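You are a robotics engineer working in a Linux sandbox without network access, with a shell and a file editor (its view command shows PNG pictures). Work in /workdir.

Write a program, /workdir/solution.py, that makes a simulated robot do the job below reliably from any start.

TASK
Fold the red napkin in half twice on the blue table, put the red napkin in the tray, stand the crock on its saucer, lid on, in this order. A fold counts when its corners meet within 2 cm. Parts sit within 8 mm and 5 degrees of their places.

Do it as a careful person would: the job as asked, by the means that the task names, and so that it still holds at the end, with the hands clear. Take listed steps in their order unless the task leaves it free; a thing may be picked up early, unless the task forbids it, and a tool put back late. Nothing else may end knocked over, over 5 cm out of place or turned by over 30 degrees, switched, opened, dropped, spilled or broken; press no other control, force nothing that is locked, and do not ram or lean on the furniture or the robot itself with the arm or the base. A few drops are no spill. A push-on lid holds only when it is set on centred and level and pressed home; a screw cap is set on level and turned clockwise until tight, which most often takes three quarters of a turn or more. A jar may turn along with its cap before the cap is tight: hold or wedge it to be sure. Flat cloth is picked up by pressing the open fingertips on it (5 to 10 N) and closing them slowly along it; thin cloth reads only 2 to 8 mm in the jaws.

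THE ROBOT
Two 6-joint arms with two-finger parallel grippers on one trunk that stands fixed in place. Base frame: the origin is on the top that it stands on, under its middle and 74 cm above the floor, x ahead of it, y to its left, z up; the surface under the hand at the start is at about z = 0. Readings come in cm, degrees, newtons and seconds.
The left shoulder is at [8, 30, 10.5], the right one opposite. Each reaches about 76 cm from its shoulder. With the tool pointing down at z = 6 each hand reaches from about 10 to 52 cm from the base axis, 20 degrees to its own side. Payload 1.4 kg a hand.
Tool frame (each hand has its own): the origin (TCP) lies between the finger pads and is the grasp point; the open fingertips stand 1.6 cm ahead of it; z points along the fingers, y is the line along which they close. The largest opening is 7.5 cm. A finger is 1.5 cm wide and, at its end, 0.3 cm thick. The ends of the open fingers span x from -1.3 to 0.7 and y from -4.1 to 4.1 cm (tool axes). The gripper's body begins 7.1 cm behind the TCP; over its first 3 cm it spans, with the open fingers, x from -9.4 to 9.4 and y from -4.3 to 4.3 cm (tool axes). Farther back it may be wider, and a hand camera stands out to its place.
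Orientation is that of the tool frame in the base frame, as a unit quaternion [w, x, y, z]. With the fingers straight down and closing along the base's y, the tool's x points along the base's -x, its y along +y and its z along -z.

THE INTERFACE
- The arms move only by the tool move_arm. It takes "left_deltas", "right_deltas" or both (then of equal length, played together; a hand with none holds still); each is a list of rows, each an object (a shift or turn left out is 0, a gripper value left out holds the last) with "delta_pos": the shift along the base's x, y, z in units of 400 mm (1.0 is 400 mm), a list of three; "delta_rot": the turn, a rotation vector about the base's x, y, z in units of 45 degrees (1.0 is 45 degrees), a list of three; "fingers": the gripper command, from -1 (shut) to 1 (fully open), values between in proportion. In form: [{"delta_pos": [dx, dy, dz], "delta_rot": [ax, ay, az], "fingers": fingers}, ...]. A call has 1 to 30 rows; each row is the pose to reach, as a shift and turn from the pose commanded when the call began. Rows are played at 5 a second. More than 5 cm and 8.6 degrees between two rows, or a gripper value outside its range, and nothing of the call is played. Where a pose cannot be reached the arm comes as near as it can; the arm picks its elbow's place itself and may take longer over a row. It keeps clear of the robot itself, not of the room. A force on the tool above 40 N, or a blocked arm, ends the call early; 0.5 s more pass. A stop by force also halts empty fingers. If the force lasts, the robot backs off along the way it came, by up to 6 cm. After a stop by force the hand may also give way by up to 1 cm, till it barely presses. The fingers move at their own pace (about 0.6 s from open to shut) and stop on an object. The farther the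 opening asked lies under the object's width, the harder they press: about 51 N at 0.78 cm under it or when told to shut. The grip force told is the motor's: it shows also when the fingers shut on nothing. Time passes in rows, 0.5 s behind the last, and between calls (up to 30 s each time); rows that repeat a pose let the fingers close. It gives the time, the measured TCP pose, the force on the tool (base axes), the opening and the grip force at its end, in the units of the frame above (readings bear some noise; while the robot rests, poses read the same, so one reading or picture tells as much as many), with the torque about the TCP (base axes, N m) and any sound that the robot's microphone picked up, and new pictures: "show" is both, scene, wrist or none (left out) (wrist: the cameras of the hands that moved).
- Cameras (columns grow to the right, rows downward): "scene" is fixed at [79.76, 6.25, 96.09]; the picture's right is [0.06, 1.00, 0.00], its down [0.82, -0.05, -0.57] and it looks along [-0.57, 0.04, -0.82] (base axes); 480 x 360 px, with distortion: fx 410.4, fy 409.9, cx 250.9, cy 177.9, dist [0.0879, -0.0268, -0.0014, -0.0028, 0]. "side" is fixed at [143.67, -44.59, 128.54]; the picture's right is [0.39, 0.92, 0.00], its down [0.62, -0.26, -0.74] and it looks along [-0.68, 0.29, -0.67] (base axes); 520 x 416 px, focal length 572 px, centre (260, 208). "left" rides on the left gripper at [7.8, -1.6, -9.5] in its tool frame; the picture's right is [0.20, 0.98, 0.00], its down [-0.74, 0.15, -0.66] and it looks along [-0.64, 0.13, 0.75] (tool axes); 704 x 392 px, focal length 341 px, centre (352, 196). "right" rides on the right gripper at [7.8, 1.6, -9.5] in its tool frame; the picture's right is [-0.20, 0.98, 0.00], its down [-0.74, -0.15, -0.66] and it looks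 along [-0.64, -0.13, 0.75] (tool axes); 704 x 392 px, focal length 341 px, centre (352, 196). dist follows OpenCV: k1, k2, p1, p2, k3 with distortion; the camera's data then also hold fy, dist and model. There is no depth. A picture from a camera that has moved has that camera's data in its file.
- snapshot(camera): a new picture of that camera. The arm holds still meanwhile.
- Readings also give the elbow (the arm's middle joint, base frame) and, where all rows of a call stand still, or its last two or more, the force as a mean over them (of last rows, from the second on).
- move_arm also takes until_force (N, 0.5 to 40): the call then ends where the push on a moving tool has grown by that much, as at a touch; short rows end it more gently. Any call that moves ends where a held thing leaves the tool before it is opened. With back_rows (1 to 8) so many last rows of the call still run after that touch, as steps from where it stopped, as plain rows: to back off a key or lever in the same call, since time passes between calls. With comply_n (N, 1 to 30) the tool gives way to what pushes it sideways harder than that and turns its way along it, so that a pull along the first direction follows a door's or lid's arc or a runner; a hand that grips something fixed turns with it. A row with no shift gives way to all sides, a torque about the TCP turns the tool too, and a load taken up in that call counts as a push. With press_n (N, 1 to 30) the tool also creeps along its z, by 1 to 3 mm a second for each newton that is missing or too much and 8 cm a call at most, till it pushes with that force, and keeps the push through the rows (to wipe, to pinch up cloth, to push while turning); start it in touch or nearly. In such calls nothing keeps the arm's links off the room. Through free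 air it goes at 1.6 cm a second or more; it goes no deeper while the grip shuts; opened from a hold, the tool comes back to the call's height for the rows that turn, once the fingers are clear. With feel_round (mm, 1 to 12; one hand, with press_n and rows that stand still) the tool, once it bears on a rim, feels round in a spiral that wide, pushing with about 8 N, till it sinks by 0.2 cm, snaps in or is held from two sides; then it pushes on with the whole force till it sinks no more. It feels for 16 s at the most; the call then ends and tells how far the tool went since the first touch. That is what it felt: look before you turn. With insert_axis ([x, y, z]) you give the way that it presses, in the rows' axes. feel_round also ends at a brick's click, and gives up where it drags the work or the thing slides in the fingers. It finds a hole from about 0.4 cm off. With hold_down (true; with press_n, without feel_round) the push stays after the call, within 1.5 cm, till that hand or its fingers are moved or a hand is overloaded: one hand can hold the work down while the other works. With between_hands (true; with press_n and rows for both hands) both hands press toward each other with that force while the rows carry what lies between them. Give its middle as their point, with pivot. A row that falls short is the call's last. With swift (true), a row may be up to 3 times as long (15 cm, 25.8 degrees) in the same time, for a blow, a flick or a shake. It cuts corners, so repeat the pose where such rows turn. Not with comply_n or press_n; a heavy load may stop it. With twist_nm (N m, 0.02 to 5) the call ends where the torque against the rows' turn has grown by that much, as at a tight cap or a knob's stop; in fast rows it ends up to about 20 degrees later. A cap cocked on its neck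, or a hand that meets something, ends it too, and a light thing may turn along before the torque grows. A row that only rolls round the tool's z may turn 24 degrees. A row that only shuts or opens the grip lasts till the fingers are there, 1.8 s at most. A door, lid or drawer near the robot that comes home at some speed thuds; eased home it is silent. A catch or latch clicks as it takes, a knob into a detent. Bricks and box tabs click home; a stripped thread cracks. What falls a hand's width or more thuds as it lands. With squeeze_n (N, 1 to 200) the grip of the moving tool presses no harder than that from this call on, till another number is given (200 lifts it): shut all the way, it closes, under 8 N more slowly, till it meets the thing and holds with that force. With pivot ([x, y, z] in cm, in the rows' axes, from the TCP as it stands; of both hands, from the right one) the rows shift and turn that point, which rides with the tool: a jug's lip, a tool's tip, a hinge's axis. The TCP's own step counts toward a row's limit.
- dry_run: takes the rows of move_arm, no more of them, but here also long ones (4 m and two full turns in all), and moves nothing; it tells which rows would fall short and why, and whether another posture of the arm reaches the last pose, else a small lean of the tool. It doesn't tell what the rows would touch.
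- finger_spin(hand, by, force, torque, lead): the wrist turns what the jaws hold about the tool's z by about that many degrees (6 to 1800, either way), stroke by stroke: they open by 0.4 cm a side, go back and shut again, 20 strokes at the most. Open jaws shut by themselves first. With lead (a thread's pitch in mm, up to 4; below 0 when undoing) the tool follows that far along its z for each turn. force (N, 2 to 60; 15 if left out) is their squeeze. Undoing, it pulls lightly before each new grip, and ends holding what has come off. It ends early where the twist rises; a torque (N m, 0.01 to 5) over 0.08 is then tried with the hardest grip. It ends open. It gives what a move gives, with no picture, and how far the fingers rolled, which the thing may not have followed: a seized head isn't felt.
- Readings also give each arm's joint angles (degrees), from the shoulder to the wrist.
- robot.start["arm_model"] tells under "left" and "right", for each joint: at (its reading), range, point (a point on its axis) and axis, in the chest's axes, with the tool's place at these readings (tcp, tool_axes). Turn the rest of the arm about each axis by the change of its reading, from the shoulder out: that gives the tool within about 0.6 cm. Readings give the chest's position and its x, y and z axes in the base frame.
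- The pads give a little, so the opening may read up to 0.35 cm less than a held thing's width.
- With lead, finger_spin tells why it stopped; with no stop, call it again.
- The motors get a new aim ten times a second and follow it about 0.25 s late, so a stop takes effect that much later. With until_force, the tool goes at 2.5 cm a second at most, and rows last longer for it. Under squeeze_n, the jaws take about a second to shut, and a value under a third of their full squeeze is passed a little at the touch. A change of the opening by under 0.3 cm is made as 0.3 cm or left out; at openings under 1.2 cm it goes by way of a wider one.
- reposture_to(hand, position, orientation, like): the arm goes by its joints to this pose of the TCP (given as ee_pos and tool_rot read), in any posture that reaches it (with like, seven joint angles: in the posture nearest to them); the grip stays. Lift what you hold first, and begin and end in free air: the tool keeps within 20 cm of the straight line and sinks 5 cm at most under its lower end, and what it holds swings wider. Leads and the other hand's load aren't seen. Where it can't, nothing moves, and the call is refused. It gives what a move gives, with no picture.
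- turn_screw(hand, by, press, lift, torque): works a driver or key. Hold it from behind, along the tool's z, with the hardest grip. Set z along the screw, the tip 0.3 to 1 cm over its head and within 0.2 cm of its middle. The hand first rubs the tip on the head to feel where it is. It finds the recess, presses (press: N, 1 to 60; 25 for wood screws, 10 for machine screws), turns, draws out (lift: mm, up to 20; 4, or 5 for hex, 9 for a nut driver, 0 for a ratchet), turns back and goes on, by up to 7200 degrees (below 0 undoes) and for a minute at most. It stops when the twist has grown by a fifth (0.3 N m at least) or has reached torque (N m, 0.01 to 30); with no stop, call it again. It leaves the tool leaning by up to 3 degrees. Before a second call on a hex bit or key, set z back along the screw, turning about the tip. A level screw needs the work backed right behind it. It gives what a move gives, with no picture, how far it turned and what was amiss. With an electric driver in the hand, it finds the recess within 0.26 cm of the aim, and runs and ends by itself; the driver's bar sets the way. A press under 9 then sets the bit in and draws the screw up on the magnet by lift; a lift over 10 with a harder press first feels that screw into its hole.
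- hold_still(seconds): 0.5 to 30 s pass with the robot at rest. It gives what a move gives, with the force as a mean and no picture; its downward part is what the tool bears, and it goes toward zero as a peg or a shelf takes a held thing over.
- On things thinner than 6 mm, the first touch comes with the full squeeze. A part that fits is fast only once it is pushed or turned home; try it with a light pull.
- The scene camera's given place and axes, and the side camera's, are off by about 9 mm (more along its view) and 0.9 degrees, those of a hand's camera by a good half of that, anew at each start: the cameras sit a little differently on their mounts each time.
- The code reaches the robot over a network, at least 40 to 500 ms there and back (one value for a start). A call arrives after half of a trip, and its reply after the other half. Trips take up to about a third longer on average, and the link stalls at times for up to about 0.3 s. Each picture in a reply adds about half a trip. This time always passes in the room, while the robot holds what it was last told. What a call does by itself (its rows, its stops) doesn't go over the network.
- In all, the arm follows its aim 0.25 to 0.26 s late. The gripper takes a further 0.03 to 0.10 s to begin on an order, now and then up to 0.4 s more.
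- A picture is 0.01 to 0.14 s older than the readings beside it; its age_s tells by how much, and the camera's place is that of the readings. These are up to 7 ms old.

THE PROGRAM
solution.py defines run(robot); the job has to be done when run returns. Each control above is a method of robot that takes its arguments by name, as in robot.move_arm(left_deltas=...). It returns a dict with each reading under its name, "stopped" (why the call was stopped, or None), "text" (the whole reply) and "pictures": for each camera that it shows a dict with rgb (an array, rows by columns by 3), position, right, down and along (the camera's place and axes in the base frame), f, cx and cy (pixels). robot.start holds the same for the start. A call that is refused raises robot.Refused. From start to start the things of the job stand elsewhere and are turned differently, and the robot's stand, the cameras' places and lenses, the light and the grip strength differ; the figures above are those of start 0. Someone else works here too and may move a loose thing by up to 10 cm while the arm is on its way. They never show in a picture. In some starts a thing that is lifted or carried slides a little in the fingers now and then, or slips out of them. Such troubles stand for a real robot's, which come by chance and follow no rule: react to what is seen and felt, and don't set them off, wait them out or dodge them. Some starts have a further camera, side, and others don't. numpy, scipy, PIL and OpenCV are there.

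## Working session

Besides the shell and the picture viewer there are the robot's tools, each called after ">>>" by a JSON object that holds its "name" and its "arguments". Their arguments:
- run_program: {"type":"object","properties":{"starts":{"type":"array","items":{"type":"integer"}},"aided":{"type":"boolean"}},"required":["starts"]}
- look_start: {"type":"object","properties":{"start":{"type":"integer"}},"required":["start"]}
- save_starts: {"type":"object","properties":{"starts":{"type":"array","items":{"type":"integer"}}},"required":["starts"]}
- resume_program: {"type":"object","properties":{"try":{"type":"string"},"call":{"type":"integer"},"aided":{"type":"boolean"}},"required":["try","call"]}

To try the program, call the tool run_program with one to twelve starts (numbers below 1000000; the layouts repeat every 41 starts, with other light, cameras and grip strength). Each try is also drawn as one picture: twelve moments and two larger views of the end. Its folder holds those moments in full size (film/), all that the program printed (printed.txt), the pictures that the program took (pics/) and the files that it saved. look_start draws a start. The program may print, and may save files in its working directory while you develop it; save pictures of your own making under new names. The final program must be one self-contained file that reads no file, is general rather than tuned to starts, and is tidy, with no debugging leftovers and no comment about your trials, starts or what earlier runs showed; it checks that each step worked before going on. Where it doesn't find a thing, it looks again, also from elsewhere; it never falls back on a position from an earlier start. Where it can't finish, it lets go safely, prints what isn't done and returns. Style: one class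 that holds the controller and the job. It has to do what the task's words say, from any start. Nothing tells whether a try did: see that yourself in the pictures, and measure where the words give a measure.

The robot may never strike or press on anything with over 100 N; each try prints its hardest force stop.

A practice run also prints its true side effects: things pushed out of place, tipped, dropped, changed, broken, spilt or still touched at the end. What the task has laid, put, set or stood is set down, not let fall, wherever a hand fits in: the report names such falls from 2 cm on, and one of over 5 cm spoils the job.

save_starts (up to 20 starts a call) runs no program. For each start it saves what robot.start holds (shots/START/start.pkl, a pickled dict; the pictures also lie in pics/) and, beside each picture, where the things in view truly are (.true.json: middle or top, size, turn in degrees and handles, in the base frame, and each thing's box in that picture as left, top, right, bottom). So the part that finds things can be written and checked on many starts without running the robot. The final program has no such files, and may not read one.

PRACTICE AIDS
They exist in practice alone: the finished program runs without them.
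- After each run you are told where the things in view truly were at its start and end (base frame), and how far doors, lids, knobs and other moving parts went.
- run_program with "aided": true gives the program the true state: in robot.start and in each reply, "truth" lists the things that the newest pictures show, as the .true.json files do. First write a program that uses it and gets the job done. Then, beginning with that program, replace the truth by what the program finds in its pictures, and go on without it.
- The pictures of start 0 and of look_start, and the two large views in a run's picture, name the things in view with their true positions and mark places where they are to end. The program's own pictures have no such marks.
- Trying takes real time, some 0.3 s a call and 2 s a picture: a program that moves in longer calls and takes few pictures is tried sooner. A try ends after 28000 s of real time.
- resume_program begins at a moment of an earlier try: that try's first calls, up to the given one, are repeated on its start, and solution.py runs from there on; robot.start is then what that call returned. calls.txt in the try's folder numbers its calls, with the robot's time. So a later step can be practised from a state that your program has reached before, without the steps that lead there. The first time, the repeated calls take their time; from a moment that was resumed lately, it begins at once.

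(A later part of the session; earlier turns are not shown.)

```bash
cd /workdir; grep -n -i -A8 "Traceback" /tmp/x_start41/log.txt | head -40; grep -c . /tmp/x_start41/log.txt; grep -E "FOLD|TRAY|NEAT|LIES|variant" /tmp/x_start41/log.txt | head; cat tmp/mx.py; cat dev/p1_geom.py dev/p2_vision.py
```

```text
220:[-1 0s] Traceback (most recent call last):
221-  File "<string>", line 65, in experiment
222-  File "<string>", line 145, in call
223-  File "<string>", line 100, in call
224-  File "/workdir/tmp/all.py", line 1324, in spread
225-    shape = self.map_napkin(HANDS, guess)
226-  File "<string>", line 42, in spy_map
227-  File "<string>", line 99, in map_napkin
228-  File "<string>", line 100, in call
--
234:[-1 0s] Traceback (most recent call last):
235-  File "<string>", line 65, in experiment
236-  File "<string>", line 145, in call
237-  File "<string>", line 100, in call
238-  File "/workdir/tmp/all.py", line 1324, in spread
239-    shape = self.map_napkin(HANDS, guess)
240-  File "<string>", line 42, in spy_map
241-  File "<string>", line 99, in map_napkin
242-  File "<string>", line 100, in call
--
248:[-1 0s] Traceback (most recent call last):
249-  File "<string>", line 65, in experiment
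250-  File "<string>", line 145, in call
251-  File "<string>", line 100, in call
252-  File "/workdir/tmp/all.py", line 1324, in spread
253-    shape = self.map_napkin(HANDS, guess)
254-  File "<string>", line 42, in spy_map
255-  File "<string>", line 99, in map_napkin
256-  File "<string>", line 100, in call
--
262:[-1 0s] Traceback (most recent call last):
263-  File "<string>", line 65, in experiment
264-  File "<string>", line 145, in call
265-  File "<string>", line 100, in call
266-  File "/workdir/tmp/all.py", line 1324, in spread
267-    shape = self.map_napkin(HANDS, guess)
268-  File "<string>", line 42, in spy_map
269-  File "<string>", line 99, in map_napkin
270-  File "<string>", line 100, in call
--
120270
[-1 0s] variant 5.2 2.3 None
[-1 0s] variant 4.0 2.3 None
import sys
exec(open('/workdir/tmp/mock.py').read().split("if __name__")[0])
os.makedirs('/tmp/x_start'+sys.argv[2],exist_ok=True); os.chdir('/tmp/x_start'+sys.argv[2])
import time
Job0=Job; Job=Mock
exec(open('/workdir/dev/dev_tail.py').read()); exec(open('/workdir/dev/'+sys.argv[1]).read())
r=MockRobot(); Dev.note=lambda *a:None; Dev.report_places=lambda s:None
j=Dev(r); j.robot=r; fake_places(j,0); j.truth=things(0); j.truth['red napkin'].update(own_corners=[[0,0,0],[1,0,0],[1,1,0],[0,1,0]],lies_open=1,top_z=1)
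j.script=sys.argv[3].split(',')
experiment(j); print(open('log.txt').read()[-int(sys.argv[4]):])
import math
from collections import namedtuple

import cv2
import numpy as np
from scipy import ndimage, optimize, spatial
from scipy.spatial.transform import Rotation

HANDS = ("left", "right")
OTHER = {"left": "right", "right": "left"}
MIRROR = {"left": np.ones(6), "right": np.array([-1.0, 1, 1, 1, -1, -1])}
UP = np.array([0.0, 0.0, 1.0])
DOWN = np.diag([-1.0, 1.0, -1.0])
BASE = {"left": np.array([6.0, 30.0]), "right": np.array([6.0, -30.0])}
# Balls that cover the gripper, its camera and its fingers (tool frame: x, y, z, radius).
GRIPPER = np.array([[-4.4, 0, -16.6, 5.5], [-4.4, 0, -10, 5.5], [3, 0, -12, 3], [9, 0, -11.5, 3],
                    [-2, 0, -4.5, 4.5], [0, 0, 0, 1.6]])
APART = 5.5  # least gap between the two arms
POLE = np.array([[0, 0, z, 5.0] for z in range(0, 80, 8)])


def vec(*a):
    return np.array(a, float)


def unit(v):
    v = np.asarray(v, float)
    return v / max(np.linalg.norm(v), 1e-9)


def turn(axis, degrees):
    return Rotation.from_rotvec(unit(axis) * math.radians(degrees)).as_matrix()


def rotvec(R):
    return Rotation.from_matrix(R).as_rotvec(degrees=True)


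def from_quat(q):
    return Rotation.from_quat([q[1], q[2], q[3], q[0]]).as_matrix()


def to_quat(R):
    q = Rotation.from_matrix(R).as_quat()
    return [float(q[3]), float(q[0]), float(q[1]), float(q[2])]


def heading(v):
    return math.degrees(math.atan2(v[1], v[0]))


def wrap(a, period=360.0):
    return (a + period / 2) % period - period / 2


def tool(yaw, lean=0.0, toward=None):
    """Tool frame turned by yaw about the vertical, its fingers leaning toward a heading."""
    toward = math.radians(yaw if toward is None else toward)
    return turn([math.sin(toward), -math.cos(toward), 0], lean) @ turn(UP, yaw) @ DOWN


def dipped(R, low):
    """The tool tilted so that its finger toward a level vector is the lower one, by as many degrees as that is long."""
    return turn(np.cross(UP, R[:, 1]), low[:2] @ R[:2, 1]) @ R


def aligned(x, z):
    """The tool frame with this x whose fingers point as nearly as can be along z."""
    x = unit(x)
    z = unit(z - (z @ x) * x)
    return np.column_stack([x, np.cross(z, x), z])


def joints(hand, p, R):
    """Base, shoulder, elbow, wrist pitch, wrist yaw and roll angles of a tool pose; out of reach, the arm is straight."""
    x, z = R[:, 0], R[:, 2]
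    w = p - 4.4 * x - 16.63 * z
    az = math.atan2(w[1] - BASE[hand][1], w[0] - BASE[hand][0])
    rad, lat = vec(math.cos(az), math.sin(az), 0), vec(-math.sin(az), math.cos(az), 0)
    pitch = math.atan2(z @ rad, z[2]) % (2 * math.pi)
    r = math.hypot(*(w[:2] - BASE[hand])) - 2.0 - 7.4 * math.sin(pitch)
    h = w[2] - 10.5 - 7.4 * math.cos(pitch)
    bend = math.acos(max(-1.0, min(1.0, (r * r + h * h - 26.4 ** 2 - 25.22 ** 2) / (2 * 26.4 * 25.22))))
    shoulder = math.atan2(r, h) - math.atan2(25.22 * math.sin(bend), 26.4 + 25.22 * math.cos(bend))
    elbow = bend + math.radians(13.76)
    x0 = math.cos(pitch) * rad - math.sin(pitch) * UP
    roll = math.atan2(x @ np.cross(z, x0), x @ x0)
    return np.degrees([az, shoulder, elbow, pitch - shoulder - elbow, math.asin(np.clip(z @ lat, -1, 1)), roll])


def forward(hand, q):
    """Tool pose at the angles that joints() gives."""
    az, shoulder, elbow, wrist, side, roll = np.radians(q)
    rad, lat = vec(math.cos(az), math.sin(az), 0), vec(-math.sin(az), math.cos(az), 0)
    link = lambda a: math.sin(a) * rad + math.cos(a) * UP
    pitch = shoulder + elbow + wrist
    w = vec(*BASE[hand], 10.5) + 2 * rad + 26.4 * link(shoulder)
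    w = w + 25.22 * link(shoulder + elbow - math.radians(13.76)) + 7.4 * link(pitch)
    z = math.cos(side) * link(pitch) + math.sin(side) * lat
    x0 = link(pitch + math.pi / 2)
    x = math.cos(roll) * x0 + math.sin(roll) * np.cross(z, x0)
    return w + 4.4 * x + 16.63 * z, np.column_stack([x, np.cross(z, x), z])


def slack(q):
    """Degrees between joint angles and their nearest limit."""
    return min(140 - abs(q[0]), q[1] + 35, 112 - q[1], q[2] - 30, 170 - q[2],
               87 - abs(q[3]), 85 - abs(q[4]), 117 - abs(q[5]))


def body(hand, q):
    """The arm as balls: rows of x, y, z and radius."""
    az, shoulder, elbow = np.radians(q[:3])
    rad = vec(math.cos(az), math.sin(az), 0)
    link = lambda a: math.sin(a) * rad + math.cos(a) * UP
    s = vec(*BASE[hand], 10.5) + 2 * rad
    e = s + 26.4 * link(shoulder)
    w = e + 25.22 * link(shoulder + elbow - math.radians(13.76))
    p, R = forward(hand, q)
    arm = [s, (s + e) / 2, e, (2 * e + w) / 3, (e + 2 * w) / 3, w]
    return np.vstack([np.c_[arm, np.full(6, 5.5)], np.c_[p + GRIPPER[:, :3] @ R.T, GRIPPER[:, 3]]])


def gap(a, b):
    """Least distance between two sets of balls."""
    return (np.linalg.norm(a[:, None, :3] - b[None, :, :3], axis=2) - a[:, None, 3] - b[None, :, 3]).min()


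def unhindered(hand, q):
    """Whether the arm, in this posture, keeps off its own base and the robot's pole."""
    balls = body(hand, q)
    return gap(balls[7:], np.vstack([balls[:2], [*BASE[hand], 4, 5]])) > 0.1 and gap(balls[2:], POLE) > 3.5


# ---------------------------------------------------------------- cameras and colours

CAMERA_AT = {"left": vec(7.83, -1.6, -9.5), "right": vec(7.83, 1.6, -9.5)}
CAMERA_AXES = {"left": np.array([[0.203, 0.979, 0], [-0.739, 0.153, -0.656], [-0.642, 0.133, 0.755]]),
               "right": np.array([[-0.203, 0.979, 0], [-0.739, -0.153, -0.656], [-0.642, -0.133, 0.755]])}
HAND_LENS = {"f": 340.7, "fy": 340.7, "cx": 352.0, "cy": 196.0, "dist": None}
FINGER = np.array([[0.6, 0, 1.7], [0.6, 0.4, 1.7], [-0.7, 0, 1.7], [0.6, 2.9, -5.9], [0.6, 0, -7.1],
                   [0.6, 2.9, -7.1], [-7, 0, -7.1], [-7, 2.9, -7.1]])


def project(view, points):
    """Pixels and depths of points."""
    d = (np.asarray(points, float) - view["at"]) @ view["axes"].T
    depth = d[..., 2]
    x, y = d[..., 0] / np.maximum(depth, 0.5), d[..., 1] / np.maximum(depth, 0.5)
    if view["dist"] is not None:
        k1, k2, p1, p2, k3 = view["dist"]
        r2 = np.minimum(x * x + y * y, 1.5)
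        k = 1 + r2 * (k1 + r2 * (k2 + r2 * k3))
        x, y = x * k + 2 * p1 * x * y + p2 * (r2 + 2 * x * x), y * k + p1 * (r2 + 2 * y * y) + 2 * p2 * x * y
    return np.stack([view["cx"] + view["f"] * x, view["cy"] + view["fy"] * y], -1), depth


def sample(image, uv, fill=0):
    uv = np.clip(np.asarray(uv, np.float32) - 0.5, -9, 9999)
    if uv.ndim == 2:
        return sample(image, uv[None] + 0.5, fill)[0]
    return cv2.remap(image, uv[..., 0], uv[..., 1], cv2.INTER_LINEAR, borderValue=(fill,) * 4)


def plane(origin, step, shape, z):
    """Points of a level grid; rows run along x and columns along y."""
    i, j = np.indices(shape)
    return np.dstack([origin[0] + i * step, origin[1] + j * step, np.full(shape, float(z))])


def unhidden(at, axes, width, margin):
    """Pixels of a hand camera (placed in the tool frame) that the fingers leave free."""
    free = np.ones((392, 704), np.uint8)
    for side in (-1, 1):
        uv = project(dict(HAND_LENS, at=at, axes=axes), (FINGER + [0, width / 2, 0]) * [1, side, 1])[0]
        cv2.fillConvexPoly(free, cv2.convexHull(uv.astype(np.int32)), 0)
    free[335:, 150:570] = 0
    return cv2.erode(free, np.ones((2 * margin + 1,) * 2, np.uint8))


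def tints(rgb):
    """Log red/green, log blue/green and log brightness, each relative to the blue table."""
    im = cv2.GaussianBlur(rgb.astype(np.float32), (0, 0), 0.6) + 4
    log = np.log(im)
    t = np.dstack([log[..., 0] - log[..., 1], log[..., 2] - log[..., 1], log[..., 1]])
    coarse = t[::3, ::3]
    blue = (coarse[..., 1] - coarse[..., 0] > 0.08) & (coarse[..., 2] > 4.0)
    table = np.median(coarse[blue], axis=0) if blue.sum() > 200 else vec(-0.16, 0.07, 4.66)
    return t - table.astype(np.float32)


def step_up(x, lo, hi):
    return np.clip((x - lo) / (hi - lo), 0, 1)


def materials(t):
    """How much each pixel looks like each material."""
    a, b, light = t[..., 0], t[..., 1], t[..., 2]
    redness, warmth = a + 1.3 * b, a - b
    lit = step_up(light, -1.5, -1.1)
    return {"table": step_up(-warmth, -0.22, -0.12) * step_up(light, -0.9, -0.6),
            "clay": step_up(a, 0.45, 0.58) * step_up(-b, 0.28, 0.38) * step_up(-redness, -0.45, -0.3) * lit,
            "rust": step_up(a, 0.32, 0.45) * step_up(-b, 0.15, 0.25) * step_up(-redness, -0.5, -0.35) * lit,
            "wood": step_up(-b, 0.3, 0.4) * step_up(a, 0.24, 0.3) * step_up(-a, -0.6, -0.5) * step_up(light, -0.8, -0.5),
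            "cream": step_up(-b, 0.08, 0.15) * step_up(b, -0.42, -0.35) * step_up(-a, -0.36, -0.3) * step_up(light, -0.1, 0.15),
            "glaze": step_up(-b, 0.15, 0.22) * step_up(b, -0.48, -0.4) * step_up(-a, -0.42, -0.35) * lit,
            "red": step_up(redness, 0.25, 0.45) * step_up(a, 0.45, 0.6) * step_up(light + a, -1.1, -0.7)}


# ---------------------------------------------------------------- the tray and the crockery

SIZES = {"saucer": (7.0, 1.6), "lid": (5.4, 4.0), "crock": (5.3, 6.5)}  # radius and height
RIMS = {"saucer": (7.0, 1.5), "lid": (5.4, 1.2), "crock": (4.75, 6.5)}  # the same of the edge that is measured
# Of a grasp: how far aside and how high it lies, its depth past the TCP, the opening before and the least after it.
GRASPS = {"crock": (5.0, 5.3, 0.3, 3.2, 0.1), "lid": (0.0, 3.4, 0.7, 5.0, 0.8)}
WELL, SEAT = 0.5, 5.7  # height of the crock's foot on the saucer, and of the lid's foot over the crock's
TRAY = (12.5, 2.0)  # mean half side and height of its rim
STUFF = {"saucer": "cream", "lid": "clay", "crock": "glaze", "tray": "wood"}  # what lies inside that edge
MAP_ORIGIN, MAP_STEP, MAP_SHAPE = (-12.0, -100.0), 0.5, (200, 400)


def ring(middle, radius, z=0.0):
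    a = np.linspace(0, 2 * np.pi, 48, endpoint=False)
    return np.c_[middle[0] + radius * np.cos(a), middle[1] + radius * np.sin(a), np.full(48, z)]


def outline(name, place):
    """Points round a thing's rim; place is its foot's x, y and z or, of the tray, x, y, turn and excess length."""
    if name in RIMS:
        return ring(place, RIMS[name][0], place[2] + RIMS[name][1])
    s = np.linspace(-0.85, 0.85, 16)
    one = np.ones(16)
    rim = np.vstack([np.c_[one, s], np.c_[-s, one], np.c_[-one, -s], np.c_[s, -one]])
    rim = rim * (TRAY[0] + vec(1, -1) * place[3])
    return np.c_[rim, np.full(64, TRAY[1])] @ turn(UP, place[2]).T + vec(place[0], place[1], 0)


def overhead(view, kinds, z):
    """Material maps of a picture, drawn on the level at height z; zero where it shows nothing."""
    points = plane(MAP_ORIGIN, MAP_STEP, MAP_SHAPE, z)
    uv, depth = project(view, points)
    steep = (view["at"][2] - z) / np.linalg.norm(points - view["at"], axis=2)
    seen = sample(view["free"].astype(np.float32), uv) * (depth > 3) * (steep > 0.35)
    return [(sample(view["is"][k], uv) * seen).astype(np.float32) for k in kinds]


def band(image, inner, outer):
    r = np.hypot(*(np.indices((41, 41)) - 20.0)) * MAP_STEP
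    kernel = ((r >= inner) & (r <= outer)).astype(np.float32)
    return cv2.filter2D(image, -1, kernel / kernel.sum(), borderType=cv2.BORDER_CONSTANT)


def likeness(view, name):
    """Map of how well the picture shows the thing at each place, from 0 to 1."""
    if name == "crock":
        glaze, rust, table = overhead(view, ("glaze", "rust", "table"), 6.3)
        fit = np.clip(band(glaze - table - rust, 0, 4), 0, 1) * np.minimum(1, 3 * band(rust, 4.4, 6.2))
        return np.clip(fit, 0, 1) * np.clip(2.5 * band(table, 6.5, 8.5), 0, 1)
    if name == "napkin":
        red, table = overhead(view, ("red", "table"), 2)
        return np.clip(4 * band(red, 0, 6), 0, 1) * np.clip(1 - band(table, 0, 4), 0, 1)
    stuff, table = overhead(view, (STUFF[name], "table"), 1.5)
    if name == "tray":
        return np.clip(band(stuff - 2 * table, 0, 10), 0, 1)
    r = RIMS[name][0]
    return np.clip(band(stuff - table, 0, r - 0.5), 0, 1) * np.clip(1.3 * band(table - stuff, r + 0.8, r + 2.5), 0, 1)


def spot(views, name, taken=()):
    """Where the pictures best agree on a thing, or None."""
    maps = [likeness(v, name) for v in views]
    xy = plane(MAP_ORIGIN, MAP_STEP, MAP_SHAPE, 0)[..., :2]
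    total = cv2.GaussianBlur(sum(cv2.dilate(m, np.ones((7, 7))) ** 2 for m in maps), (0, 0), 3)
    for place, radius in taken:
        total[np.linalg.norm(xy - place[:2], axis=2) < radius] = 0
    peak = xy[np.unravel_index(total.argmax(), total.shape)]
    weight = sum(m ** 3 for m in maps) * (np.linalg.norm(xy - peak, axis=2) < (8 if name == "tray" else 4))
    if total.max() < 0.15 or weight.sum() <= 0:
        return None
    place = (xy * weight[..., None]).sum((0, 1)) / weight.sum()
    return tray_turn(views, place) if name == "tray" else vec(*place, 0)


def tray_turn(views, near):
    """The tray's middle and turn, from a rough middle."""
    evidence = sum(w - t for w, t in (overhead(v, ("wood", "table"), 1.5) for v in views))
    i, j = np.round((near - MAP_ORIGIN) / MAP_STEP).astype(int)
    patch = np.tanh(np.pad(evidence, 50)[i:i + 101, j:j + 101])
    grid = (np.indices((69, 69)) - 34.0).transpose(1, 2, 0) * MAP_STEP
    best = (-np.inf,)
    for angle in range(-45, 45, 3):
        inside = np.abs(grid @ turn(UP, angle)[:2, :2]).max(2) < TRAY[0]
        fit = cv2.matchTemplate(patch, inside.astype(np.float32), cv2.TM_CCORR)
        shift = np.array(np.unravel_index(fit.argmax(), fit.shape)) - 16
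        best = max(best, (fit.max(), *(MAP_ORIGIN + (np.array([i, j]) + shift) * MAP_STEP), angle))
    return vec(*best[1:], 0)


def rim_edges(view, name, place, reach):
    """Rim points that the picture shows: their indices, pixels and normals."""
    rim = outline(name, place)
    uv, depth = project(view, rim)
    along = project(view, rim + 0.01 * (np.roll(rim, -1, 0) - np.roll(rim, 1, 0)))[0] - uv
    if name == "tray":
        along = project(view, rim + 0.01 * np.repeat(rim[1::16] - rim[::16], 16, axis=0))[0] - uv
    normal = np.c_[-along[:, 1], along[:, 0]] / (np.linalg.norm(along, axis=1)[:, None] + 1e-9)
    offsets = np.arange(-reach - 4, reach + 4.1, 0.5)
    line = uv[:, None] + normal[:, None] * offsets[:, None]
    warm, free = sample(view["warm"], line), sample(view["free"], line)
    stuff, table = sample(view["is"][STUFF[name]], line), sample(view["is"]["table"], line)
    inner = np.maximum(stuff[:, 2:-14], stuff[:, 5:-11])
    outer = np.maximum(table[:, 16:], warm[:, 16:] < -2)
    if name == "lid":
        outer = np.maximum(outer, sample(view["is"]["glaze"], line)[:, 16:])
    if name == "crock":
        warm, rust = -60 * sample(view["tints"][..., 0], line), sample(view["is"]["rust"], line)
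        outer = np.maximum(rust[:, 10:-6], rust[:, 12:-4])
    drop = (warm[:, 6:-10] - warm[:, 10:-6]) * (inner > 0.4) * (outer > 0.4) * free[:, 16:] * free[:, :-16]
    rows = np.arange(len(rim))
    k = np.clip(drop.argmax(1), 1, drop.shape[1] - 2)
    a, m, b = drop[rows, k - 1], drop[rows, k], drop[rows, k + 1]
    found = uv + normal * (offsets[8 + k] + 0.5 * np.clip(0.5 * (a - b) / (a - 2 * m + b - 1e-6), -0.5, 0.5))[:, None]
    # On the near side the wall under the rim would be taken for it.
    outward = rim - vec(place[0], place[1], rim[0, 2])
    sight = view["at"] - rim
    facing = (outward * sight).sum(1) / np.linalg.norm(outward, axis=1) / sight[:, 2]
    limit = 0.3 if name == "tray" else 1.5
    good = (m > 7) & (depth > 4) & (facing < limit) & (sight[:, 2] > 0.4 * np.linalg.norm(sight, axis=1))
    return rows[good], found[good], normal[good]


def measure(views, name, place):
    """A thing's place fitted to its rim in the pictures, from a rough one; None if it is not there."""
    place = np.array(place, float)
    free = 3 if name == "tray" else 2

    def misfit(x):
        rim = outline(name, np.r_[x, place[free:]])
        return np.concatenate([((project(v, rim[k])[0] - uv) * normal).sum(1) for v, k, uv, normal in seen])
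    for reach in (22, 10, 5):
        seen = [(v, *rim_edges(v, name, place, reach)) for v in views]
        if sum(len(s[1]) for s in seen) < 12:
            return None
        fit = optimize.least_squares(misfit, place[:free], loss="cauchy", f_scale=reach / 4)
        place[:free] = fit.x
    snug = np.concatenate([s[1] for s in seen])[np.abs(fit.fun) < 2.5]
    return place if len(set(snug)) >= 14 else None


def fingertips(view):
    """Pixels of the two open fingertips in a hand picture, where they stand out."""
    grey = cv2.GaussianBlur(view["rgb"].max(2), (0, 0), 0.8).astype(np.float32)
    camera = dict(HAND_LENS, at=CAMERA_AT[view["name"]], axes=CAMERA_AXES[view["name"]])
    found = {}
    for side in (-1, 1):
        u, v = project(camera, tip_point(side, view["width"]))[0].astype(int)
        patch = grey[v - 42:v + 75, u - 55:u + 55]
        dark = np.percentile(patch[-25:], 15)
        level = min(dark + 28, (dark + np.percentile(patch[:40], 30)) / 2)
        count, labels = cv2.connectedComponents((patch < level).astype(np.uint8))
        if not labels[-1].any() or level < dark + 14:
            continue
        rows, cols = np.nonzero(labels == np.bincount(labels[-1][labels[-1] > 0]).argmax())
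        top = rows.min()
        if top > 2 and (rows == top + 6).sum() < 18 and 10 < (rows == top + 25).sum() < 42:
            found[side] = vec(cols[rows < top + 3].mean() + u - 54.5, top + v - 42)
    return found


def tip_point(side, width):
    return vec(0.5, side * (width / 2 + 0.22), 1.63)
```

```bash
cd /workdir; cat dev/p3_cloth.py dev/p4_base.py | head -c 29500
```

```text
# ---------------------------------------------------------------- the napkin

SIDE = 31.4
CELL, CELLS = 0.25, 320  # the grid on which the napkin is mapped
FAR, NEAR = (0, 3), (1, 2)  # the left and the right corner of a side
Shape = namedtuple("Shape", "cells rim area")  # the napkin as it lies, seen from above
Grip = namedtuple("Grip", "point turn way")  # where and how the fingers are set down, and the way into the cloth


def table_top(views):
    """The coarse map of how far each point lies inside the blue table's edge."""
    votes = sum(overhead(v, ("table",), 0)[0] * (1 if v["name"] in HANDS else 0.2) for v in views)
    blue = cv2.morphologyEx((votes > 0.9).astype(np.uint8), cv2.MORPH_OPEN, np.ones((9, 9), np.uint8))
    count, labels, stats, _ = cv2.connectedComponentsWithStats(blue)
    cells = np.argwhere(labels == 1 + stats[1:, cv2.CC_STAT_AREA].argmax())[:, ::-1]
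    top = cv2.fillConvexPoly(np.zeros_like(blue), cv2.convexHull(cells.astype(np.int32)), 1)
    return cv2.distanceTransform(top, cv2.DIST_L2, 3) * MAP_STEP - 1


def distance_to(name, place, xy):
    """Level distance from points to a rigid thing; negative inside it."""
    if name in RIMS:
        return np.linalg.norm(xy - place[:2], axis=-1) - SIZES[name][0]
    local = np.abs((xy - place[:2]) @ turn(UP, place[2])[:2, :2]) - TRAY[0] - vec(1, -1) * place[3]
    return np.linalg.norm(np.maximum(local, 0), axis=-1) + np.minimum(local.max(-1), 0)


def cloth_evidence(view, points, hidden):
    """For a grid of points: how well the picture shows them, and whether as napkin or as bare table."""
    uv, depth = project(view, points)
    sight = view["at"] - points
    far = np.linalg.norm(sight, axis=2)
    t = sample(view["tints"], uv)
    seen = (sample(view["free"], uv) > 0) & (depth > 3) & (sight[..., 2] > 0.45 * far)
    for x, y, z, radius in hidden:
        along = np.clip(((vec(x, y, z) - points) * sight).sum(2) / far ** 2, 0, 1)
        seen &= np.linalg.norm(points + along[..., None] * sight - vec(x, y, z), axis=2) > radius
    warmth = t[..., 0] - t[..., 1]
    red = (sample(view["is"]["red"], uv) > 0.5) & seen
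    red = cv2.morphologyEx(red.astype(np.uint8), cv2.MORPH_OPEN, np.ones((2, 2), np.uint8))
    near_red = cv2.distanceTransform(1 - red, cv2.DIST_L2, 3) * CELL < 1.9
    cloth = seen & ((red > 0) | near_red & (warmth > 0.2) & (t[..., 1] > -0.36) & (t[..., 2] > -1.5))
    bare = seen & ~cloth & (t[..., 2] > -1.0)
    quality = view["f"] / far * (sight[..., 2] / far) ** 2
    return quality * cloth, quality * bare


def silhouette(cloth, bare):
    """Mask of the largest patch where the evidence speaks for the napkin."""
    square = np.ones((3, 3), np.uint8)
    mask = cv2.morphologyEx((cloth > bare).astype(np.uint8), cv2.MORPH_CLOSE, square)
    mask = cv2.morphologyEx(ndimage.binary_fill_holes(mask).astype(np.uint8), cv2.MORPH_OPEN, square)
    count, labels, stats, _ = cv2.connectedComponentsWithStats(cv2.dilate(mask, square))
    return mask * (labels == 1 + stats[1:, cv2.CC_STAT_AREA].argmax()) if count > 1 else mask


def shape_of(xy, mask):
    contours = cv2.findContours(mask, cv2.RETR_EXTERNAL, cv2.CHAIN_APPROX_NONE)[0]
    return Shape(xy[mask > 0], xy[0, 0] + CELL * np.vstack(contours)[:, 0, ::-1], mask.sum() * CELL ** 2)


def pointed(shape):
    """How far each point of the outline juts out: 0 on a straight edge and 1 at a square corner."""
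    around = spatial.cKDTree(shape.cells).query_ball_point(shape.rim, 4.0, return_length=True) * CELL ** 2
    return np.clip(2 - around / (4 * math.pi), 0, 1)


def inward(shape, point):
    """The way from a point of the outline into the cloth."""
    return unit(shape.cells[np.linalg.norm(shape.cells - point, axis=1) < 5].mean(0) - point)


def nearest(points, point):
    return points[np.linalg.norm(points - point, axis=1).argmin()]


def corners(shape, ahead):
    """Corners of the four straight sides that fit the outline: far left, near left, near right, far right."""
    rim = shape.rim
    box = cv2.boxPoints(cv2.minAreaRect(rim.astype(np.float32))).astype(float)
    for reach in (2.5, 1.2, 0.7):
        lines = []
        for a, b in zip(box, np.roll(box, -1, 0)):
            along = unit(b - a)
            s, off = (rim - a) @ along, (rim - a) @ (-along[1], along[0])
            used = (s > 1) & (s < np.linalg.norm(b - a) - 1) & (np.abs(off) < reach)
            if used.sum() > 12:
                fit = cv2.fitLine(rim[used].astype(np.float32), cv2.DIST_L1, 0, 0.01, 0.01)[:, 0].astype(float)
                if abs(fit[:2] @ along) > 0.95:
                    along, a = fit[:2], fit[2:]
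            normal = vec(-along[1], along[0])
            normal *= np.sign(normal @ (a - box.mean(0)))
            lines.append([*normal, normal @ a + CELL / 2])
        lines = np.array(lines)
        box = np.array([np.linalg.lstsq(lines[[k - 1, k], :2], lines[[k - 1, k], 2], rcond=None)[0] for k in range(4)])
    box = box[np.argsort([heading(c - box.mean(0)) for c in box])]
    return np.roll(box, -np.argmax([unit(box[k] - box[(k + 1) % 4]) @ ahead[:2] for k in range(4)]), 0)


def sides(box):
    """Lengths of the left, near, right and far side."""
    return np.linalg.norm(box - np.roll(box, -1, 0), axis=1)


def blunt(shape, box):
    """How far the cloth falls short of each corner."""
    return np.array([np.linalg.norm(nearest(shape.rim, c) - c) for c in box])


def ragged(rim, box):
    """How far points of the outline stray from the four sides."""
    polygon = box.astype(np.float32)
    return np.percentile([abs(cv2.pointPolygonTest(polygon, (float(x), float(y)), True)) for x, y in rim], 98)


def diagonal(box, k):
    """The way from a corner into the cloth."""
    return unit(unit(box[k - 1] - box[k]) + unit(box[(k + 1) % 4] - box[k]))


def border(box):
    """Points along the four sides."""
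    return np.linspace(box, np.roll(box, -1, 0), 8, endpoint=False).reshape(-1, 2)


def square_to(ends, way):
    """The direction of the side between two corners, and the one square to it that is nearest a way."""
    along = unit(ends[0] - ends[1])
    return np.array([along, unit(way - (way @ along) * along)])


def drift(before, after, point):
    """How well the pattern round a point is found again in a later picture, and how far it has shifted."""
    def patch(view, half):
        return sample(view["is"]["red"].astype(np.float32), project(view, plane(point - half, 0.1, (20 * half + 1,) * 2, 0.3))[0])
    fit = cv2.matchTemplate(patch(after, 10), patch(before, 5), cv2.TM_CCOEFF_NORMED)
    return fit.max(), 0.1 * np.array(np.unravel_index(fit.argmax(), fit.shape)) - 5


# ---------------------------------------------------------------- controller and job

class Unfinished(Exception):
    """A step of the job could not be done."""


REST = {"left": vec(20, -15, 65, 80, 0, 0), "right": vec(-20, -15, 65, 80, 0, 0)}
SWEEP = [vec(az, -10, 65, 82, 28 * way, 105 * way) for az, way in ((-10, -1), (30, 1), (70, -1), (-30, 1), (20, 0), (85, 1))]
HOME = joints("left", vec(39, 30, 11), DOWN)  # the posture at which the tool's place reads true
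SPREAD = np.r_[0.4, 0.4, 0.4, 2.3, 1.3, 2.2, np.full(3, 0.38), np.full(3, 0.35), np.full(3, 0.17)]


class Job:
    def __init__(self, robot):
        self.robot = robot
        self.state = robot.start
        self.errors = {h: np.zeros(15) for h in HANDS}
        self.errors.update(scene=np.zeros(6), side=np.zeros(6))
        self.aim = {h: self.reading(h) for h in HANDS}
        self.jaws = {h: 7.5 for h in HANDS}
        self.adrift = set()  # hands whose aim is known only roughly, since a row fell short
        self.holding = set()  # hands that have pinched the napkin and not let it go
        self.places = {}
        self.disturbed = False  # whether a thing has been moved since room for the napkin was chosen
        self.loose = None  # where the open corner of the folded napkin lies
        self.lookouts = {}

    # ------------------------------------------------------------ moving

    def reading(self, hand):
        return vec(*self.state[hand + "_ee_pos"]), from_quat(self.state[hand + "_tool_rot"])

    def angles(self, hand):
        return joints(hand, *self.reading(hand))

    def pose(self, hand):
        return self.true(hand, self.angles(hand))

    def shift(self, hand, e):
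        return forward(hand, HOME)[0] - forward(hand, HOME + e[:6])[0] + e[12:]

    def true(self, hand, q, errors=None):
        """Where the tool truly is at these readings; the errors are of joints, camera mount and tool."""
        e = self.errors[hand] if errors is None else errors
        p, R = forward(hand, q + e[:6])
        return p + self.shift(hand, e), R

    def width(self, hand):
        return self.state[hand + "_width"]

    def posture(self, hand, p, R):
        """Joint readings that truly put the tool at p, turned as nearly to R as the arm reaches; or None."""
        offsets = self.errors[hand][:6]
        p = p - self.shift(hand, self.errors[hand])
        axis = np.cross(vec(*(p[:2] - BASE[hand]), 0), UP)
        for extra in sorted(np.arange(-70, 125, 1.5), key=abs):
            leaning = turn(axis, extra) @ R
            q = joints(hand, p, leaning)
            for _ in range(3):
                if abs(q[5]) > 113:
                    leaning = turn(leaning[:, 2], math.copysign(112, q[5]) - q[5]) @ leaning
                    q = joints(hand, p, leaning)
            if slack(q - offsets) > 0 and unhindered(hand, q):
                return q - offsets
        return None

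    def command(self, hand, p, R):
        q = self.posture(hand, p, R)
        if q is None:
            raise Unfinished("a place is out of reach")
        return q

    def exactly(self, hand, p, R, margin=1.0):
        """The arm's balls if it reaches this very pose, else None."""
        q = joints(hand, p - self.shift(hand, self.errors[hand]), R)
        if slack(q - self.errors[hand][:6]) > margin and unhindered(hand, q):
            return body(hand, q)
        return None

    def leeway(self, poses):
        """The least shift along x that brings all of these (hand, place, turn) into reach."""
        for x in sorted(np.arange(-15, 15.1, 1.5), key=lambda x: abs(x - 0.1)):
            if all(self.posture(hand, p + (x, 0, 0), R) is not None for hand, p, R in poses):
                return vec(x, 0, 0)
        raise Unfinished("a place is out of reach")

    def within_reach(self, hand, p, R):
        """This pose of an empty hand, shifted along x as far as need be, or else with the tool upright."""
        try:
            return p + self.leeway([(hand, p, R)]), R
        except Unfinished:
            R = tool(heading(p[:2] - BASE[hand]))
            return p + self.leeway([(hand, p, R)]), R

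    def play(self, tracks, jaws=None, rest=0, **options):
        """Send each hand through its joint angles, a row each; jaws gives openings in cm, one or one a row."""
        count = max(len(t) for t in tracks.values()) + rest
        for first in range(0, count, 30):
            rows, aim, widths = {}, {}, {}
            for hand, track in tracks.items():
                p0, R0 = self.aim[hand]
                opening = np.broadcast_to((jaws or {}).get(hand, self.jaws[hand]), count)
                rows[hand + "_deltas"] = []
                for k in range(first, min(count, first + 30)):
                    p, R = aim[hand] = forward(hand, track[min(k, len(track) - 1)])
                    widths[hand] = float(opening[k])
                    rows[hand + "_deltas"].append({"delta_pos": ((p - p0) / 40).tolist(),
                                                   "delta_rot": (rotvec(R @ R0.T) / 45).tolist(),
                                                   "fingers": min(1.0, widths[hand] / 3.75 - 1)})
            try:
                self.state = self.robot.move_arm(**rows, **options)
            except self.robot.Refused as refusal:
                raise Unfinished(f"a move was refused ({refusal})") from refusal
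            self.aim.update(aim)
            self.jaws.update(widths)
            if self.state["stopped"] or "out of reach" in self.state["text"]:
                for hand in tracks:
                    if self.state["stopped"] or "short by 0.0 cm" not in self.state["text"]:
                        self.aim[hand] = self.reading(hand)
                    else:
                        self.aim[hand] = self.aim[hand][0], self.reading(hand)[1]
                if not self.state["stopped"]:
                    self.adrift.update(tracks)
                return False
        return True

    def thin(self, routes, step):
        """Rows along finely sampled joint routes, none longer than step cm or the matching turn."""
        def resampled(route, marks, way):
            return np.array([np.interp(marks, way, joint) for joint in np.transpose(route)]).T
        routes = {h: resampled(r, np.arange(2 * len(r) - 1) / 2, range(len(r))) for h, r in routes.items()}
        lengths = []
        for hand, route in routes.items():
            poses = [forward(hand, q) for q in route]
            lengths.append([max(np.linalg.norm(b[0] - a[0]) / step,
                                np.linalg.norm(rotvec(b[1] @ a[1].T)) / max(7.5, 1.65 * step))
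                            for a, b in zip(poses, poses[1:])])
        way = np.r_[0, np.cumsum(np.max(lengths, axis=0) + 1e-6)]
        marks = np.linspace(0, way[-1], math.ceil(way[-1]) + 1)[1:]
        return {h: resampled(r, marks, way) for h, r in routes.items()}

    def aimed(self, hand):
        return joints(hand, *self.aim[hand])

    def route(self, hand, goal):
        """Joint angles on the way to these, with the hand kept up."""
        route = np.linspace(self.aimed(hand), goal, 21)
        floor = min(forward(hand, route[0])[0][2], forward(hand, goal)[0][2], 14)
        for q in route[1:-1]:
            while forward(hand, q)[0][2] < floor and q[1] > -30:
                q[1] -= 1
        return route

    def swing(self, goals, jaws=None, step=8.0, **options):
        """Go by the joints to these angles, with empty hands; by way of their rest if the arms would come close."""
        left, right = (self.route(h, goals.get(h, self.aimed(h)))[2:-2:2] for h in HANDS)
        idle = [h for h in HANDS if h not in self.holding]
        if idle and min(gap(body("left", a), body("right", b)) for a, b in zip(left, right)) < APART - 1:
            self.play(self.thin({h: self.route(h, REST[h]) for h in idle}, step), swift=True)
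        return self.play(self.thin({h: self.route(h, q) for h, q in goals.items()}, step), jaws, swift=step > 4.6, **options)

    def rest(self, *hands):
        """Take empty hands out of the way."""
        if any(np.abs(self.aimed(h) - REST[h]).max() > 0.1 for h in hands):
            self.swing({h: REST[h] for h in hands})
        for hand in self.adrift.intersection(hands):
            p, R = self.aim[hand] = forward(hand, REST[hand])
            self.state = self.robot.reposture_to(hand=hand, position=p.tolist(), orientation=to_quat(R),
                                                 like=self.state[hand + "_joint angles"])
            self.adrift.remove(hand)

    def glide(self, ways, jaws=None, step=4.0, **options):
        """Take each hand in straight lines through its list of true poses."""
        routes = {}
        for hand, way in ways.items():
            way = [self.true(hand, self.aimed(hand))] + list(way)
            route = [self.aimed(hand)]
            for (p0, R0), (p1, R1) in zip(way, way[1:]):
                spin = rotvec(R1 @ R0.T)
                for s in np.linspace(0, 1, 9)[1:]:
                    R = Rotation.from_rotvec(spin * s, degrees=True).as_matrix() @ R0
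                    q = self.posture(hand, p0 + (p1 - p0) * s, R)
                    route.append(route[-1] if q is None else q)
            routes[hand] = route
        return self.play(self.thin(routes, step), jaws, **options)

    def settle(self, goals, within=0.15, tries=3):
        """Take out what the soft joints lag behind these true poses."""
        for _ in range(tries):
            tracks = {}
            for hand, (p, R) in goals.items():
                q = self.posture(hand, p, R)
                if q is not None and np.linalg.norm(self.pose(hand)[0] - p) > within:
                    tracks[hand] = [self.aimed(hand) + np.clip(q - self.angles(hand), -2, 2)]
                    tracks[hand][0][3] = min(tracks[hand][0][3], 87.0)
            if not tracks or not self.play(tracks):
                break

    def hold(self, jaws, rows=1, **options):
        return self.play({h: [self.aimed(h)] * rows for h in jaws}, jaws, **options)

    # ------------------------------------------------------------ seeing

    def placed(self, view, errors=None):
        """The view with its camera where it truly was."""
        e = self.errors[view["name"]] if errors is None else errors
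        if view["name"] in HANDS:
            p, R = self.true(view["name"], view["q"], e)
            at, axes = self.mount(view["name"], e)
            return dict(view, at=p + R @ at, axes=axes @ R.T)
        spin = Rotation.from_rotvec(e[3:], degrees=True).as_matrix()
        return dict(view, at=view["given"][0] + e[:3], axes=view["given"][1] @ spin.T)

    def mount(self, hand, errors=None):
        e = self.errors[hand] if errors is None else errors
        return CAMERA_AT[hand] + e[6:9], CAMERA_AXES[hand] @ Rotation.from_rotvec(e[9:12], degrees=True).as_matrix().T

    def view(self, name, picture):
        rgb = np.asarray(picture["rgb"])
        smooth = cv2.GaussianBlur(rgb.astype(np.float32), (0, 0), 0.8)
        view = {"name": name, "rgb": rgb, "f": picture["f"], "fy": picture.get("fy", picture["f"]),
                "cx": picture["cx"], "cy": picture["cy"], "dist": picture.get("dist"),
                "given": (vec(*picture["position"]), np.array([picture["right"], picture["down"], picture["along"]])),
                "tints": tints(rgb), "warm": smooth[..., 0] - smooth[..., 2], "free": np.ones(rgb.shape[:2], np.uint8)}
        view["is"] = materials(view["tints"])
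        if name in HANDS:
            view["q"], view["width"] = self.angles(name), self.width(name)
            view["free"] = unhidden(*self.mount(name), view["width"], 7 if self.errors[name].any() else 20)
        return self.placed(view)

    def look(self, name):
        return self.view(name, self.robot.snapshot(camera=name)["pictures"][name])

    def lookout_table(self, hand):
        """Random postures at base angle 0 from which the hand camera looks downward."""
        if hand not in self.lookouts:
            rng = np.random.default_rng(0)
            rows = []
            for q in rng.uniform([0, -28, 32, 55, -55, -112], [0, 65, 125, 82, 55, 112], (4000, 6)):
                p, R = forward(hand, q)
                at, axes = p + R @ CAMERA_AT[hand], CAMERA_AXES[hand] @ R.T
                if p[2] > 13 and at[2] > 17 and axes[2, 2] < -0.45 and p[0] > 16:
                    rows.append((q, at - vec(*BASE[hand], 0), axes, p[2]))
            self.lookouts[hand] = [np.array(column) for column in zip(*rows)]
        return self.lookouts[hand]

    def lookout(self, hand, points, width, unlike=(), other=None, above=13):
        """Joint angles from which the hand camera shows these points best."""
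        qs, at, axes, height = self.lookout_table(hand)
        free = unhidden(*self.mount(hand), width, 18)
        free[:14], free[-14:], free[:, :14], free[:, -14:] = 0, 0, 0, 0
        local = points[::1 + len(points) // 24] - vec(*BASE[hand], 0)
        ranked = []
        for az in np.clip(heading(local.mean(0)) + np.arange(-30, 31, 10), -95, 95):
            sight = (local @ turn(UP, az))[None] - at[:, None]
            d = sight @ axes.transpose(0, 2, 1)
            uv = (vec(352, 196) + 340.7 * d[..., :2] / np.maximum(d[..., 2:], 0.5)).astype(int)
            seen = free[np.clip(uv[..., 1], 0, 391), np.clip(uv[..., 0], 0, 703)]
            far = np.linalg.norm(sight, axis=2)
            merit = (seen * np.minimum(1, 30 / far) * (sight[..., 2] / far) ** 2).mean(1) * seen.mean(1) ** 2
            q = qs + vec(az, 0, 0, 0, 0, 0)
            score = merit * np.exp(-np.abs(q - self.aimed(hand)).max(1) / 400) * (height > above)
            for used in unlike:
                score = score * step_up(np.abs(q - used).max(1), 0, 110)
            ranked += [(score[i], q[i]) for i in np.argsort(-score)[:40]]
        others = body(OTHER[hand], self.aimed(OTHER[hand]) if other is None else other)
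        for score, q in sorted(ranked, key=lambda r: -r[0]):
            way = np.linspace(q, self.aimed(hand), 7)[:5]
            if all(gap(body(hand, on_way), others) > APART + 1 and unhindered(hand, on_way) for on_way in way):
                return q - self.errors[hand][:6]
        return REST[hand]

    # ------------------------------------------------------------ finding the things, and the arms' errors

    def visit(self, goals, width=7.5):
        """Pictures from the hand cameras at these joint angles."""
        self.swing(goals, {h: width for h in goals}, step=9.0, rest=1)
        return [self.look(h) for h in goals]

    def find_things(self, views):
        taken = []
        for name, room in (("tray", 15), ("saucer", 8), ("lid", 7), ("crock", 7), ("napkin", 0)):
            self.places[name] = spot(views, name, taken)
            if self.places[name] is not None:
                taken.append((self.places[name], room))
        return len(taken) == 5

    def survey(self):
        """Find every thing, and fit the errors of joints and cameras to the things' outlines."""
        views = [self.view(n, p) for n, p in self.state["pictures"].items()]
        self.glide({h: [(self.pose(h)[0] + 5 * UP, turn(self.pose(h)[1][:, 1], -15) @ self.pose(h)[1])] for h in HANDS})
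        for k, posture in enumerate(SWEEP):
            views += self.visit({h: posture * MIRROR[h] for h in HANDS})
            if k in (1, 2):
                views += [self.look(n) for n in ("scene", "side") if n in self.robot.start["pictures"]]
            if k and self.find_things(views):
                break
        else:
            raise Unfinished("not found: " + ", ".join(n for n, p in self.places.items() if p is None))
        self.calibrate(views, (30, 14, 7))
        used = {h: [v["q"] for v in views if v["name"] == h] for h in HANDS}
        for k in range(4):
            goals = {}
            for hand in HANDS:
                near = sorted(STUFF, key=lambda n: np.linalg.norm(self.places[n][:2] - BASE[hand]))
                near = [n for n in near if np.linalg.norm(self.places[n][:2] - BASE[hand]) < 48] or near[:1]
                name = near[k % len(near)]
                goals[hand] = self.lookout(hand, outline(name, self.places[name])[::4], 7.5, used[hand][1:],
                                           goals.get(OTHER[hand], REST[OTHER[hand]]))
                used[hand].append(goals[hand])
            views += self.visit(goals)
        self.calibrate(views, (14, 7, 4))
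        self.inside = table_top([self.placed(v) for v in views])

    def spotted(self, views, name):
        """A thing's rough place in these pictures, away from the other things; or None."""
        others = [n for n in STUFF if n != name and name != "napkin"]
        return spot(views, name, [(self.places[n], 15 if n == "tray" else 4) for n in others])

    def search(self, name):
        """Look round the table for a thing whose place is not known any more."""
        self.rest(*HANDS)
        views = [self.look("scene")]
        for posture in SWEEP:
            views += self.visit({h: posture * MIRROR[h] for h in HANDS}, 0.0)
            found = self.spotted(views, name)
            if found is not None:
                self.places[name] = found
                return
        raise Unfinished(f"the {name} is not to be seen")

    def watch(self, view, names=STUFF):
        """Follow the rigid things that a picture of the scene shows away from their places; which they are."""
        moved = []
        for name in names:
            found = measure([view], name, self.places[name])
            rough = self.spotted([view], name) if found is None else None
            found = found if rough is None else measure([view], name, rough)
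            if found is not None and 1.5 < np.linalg.norm((found - self.places[name])[:2]) < 13:
                self.places[name] = found
                moved.append(name)
        self.disturbed |= bool(moved)
        return moved

    def calibrate(self, views, reaches):
        """Least squares over the errors of arms and cameras and the places of the rigid things."""
        names = list(self.errors) + list(STUFF)
        value = lambda n: self.errors[n] if n in self.errors else self.places[n]
        ends = np.cumsum([len(value(n)) for n in names])
        part = {n: np.arange(end - len(value(n)), end) for n, end in zip(names, ends)}
        x = np.concatenate([value(n) for n in names])
        mean, spread = x.copy(), np.full(len(x), 3.0)
        for n in self.errors:
            mean[part[n]], spread[part[n]] = 0, SPREAD if n in HANDS else 0.6
        spread[[part[n][2] for n in RIMS]] = 0.01
        tips = {(h, side): [] for h in HANDS for side in (-1, 1)}
        for view in views:
            if view["name"] in HANDS and view["width"] > 7.3:
                for side, uv in view.setdefault("tips", fingertips(view)).items():
                    tips[view["name"], side].append(uv)

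        def tip_misfit(hand, side, uv):
            def misfit(x):
                at, axes = self.mount(hand, x[part[hand]])
                return (project(dict(HAND_LENS, at=at, axes=axes), tip_point(side, 7.5))[0] - uv) / 1.2
            return misfit, part[hand][6:12], 99.0, 1.0

        def rim_misfit(view, reach):
            now = self.placed(view, x[part[view["name"]]])
            seen = {n: rim_edges(now, n, x[part[n]], reach if view["name"] in HANDS else reach / 2) for n in STUFF}
            seen = {n: s for n, s in seen.items() if len(s[0]) > 7}

            def misfit(x):
                now = self.placed(view, x[part[view["name"]]])
                return np.concatenate([((project(now, outline(n, x[part[n]])[k])[0] - uv) * normal).sum(1)
                                       for n, (k, uv, normal) in seen.items()])
            count = sum(len(s[0]) for s in seen.values())
            noise = 1.5 if view["name"] in HANDS else 0.7
            return misfit, np.concatenate([part[n] for n in [view["name"], *seen]]), reach / 3, \
                min(1, 10 / count) / noise ** 2 if count else 0

        for reach in reaches:
            terms = [tip_misfit(h, side, np.median(uv, axis=0)) for (h, side), uv in tips.items() if uv]
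            terms += [t for t in (rim_misfit(v, reach) for v in views) if t[3]]
            slopes = [np.transpose([(f(x + 0.01 * (np.arange(len(x)) == i)) - f(x)) * 100 for i in used])
                      for f, used, _, _ in terms]
            for _ in range(6):
                H, g = np.diag(spread ** -2), (x - mean) / spread ** 2
                for (f, used, scale, weight), J in zip(terms, slopes):
                    r = f(x)
                    w = weight / (1 + (r / scale) ** 2)
                    H[np.ix_(used, used)] += J.T @ (J * w[:, None])
                    g[used] += J.T @ (w * r)
                x = x - np.linalg.solve(H, g)
        for n in names:
            value(n)[:] = x[part[n]]
```

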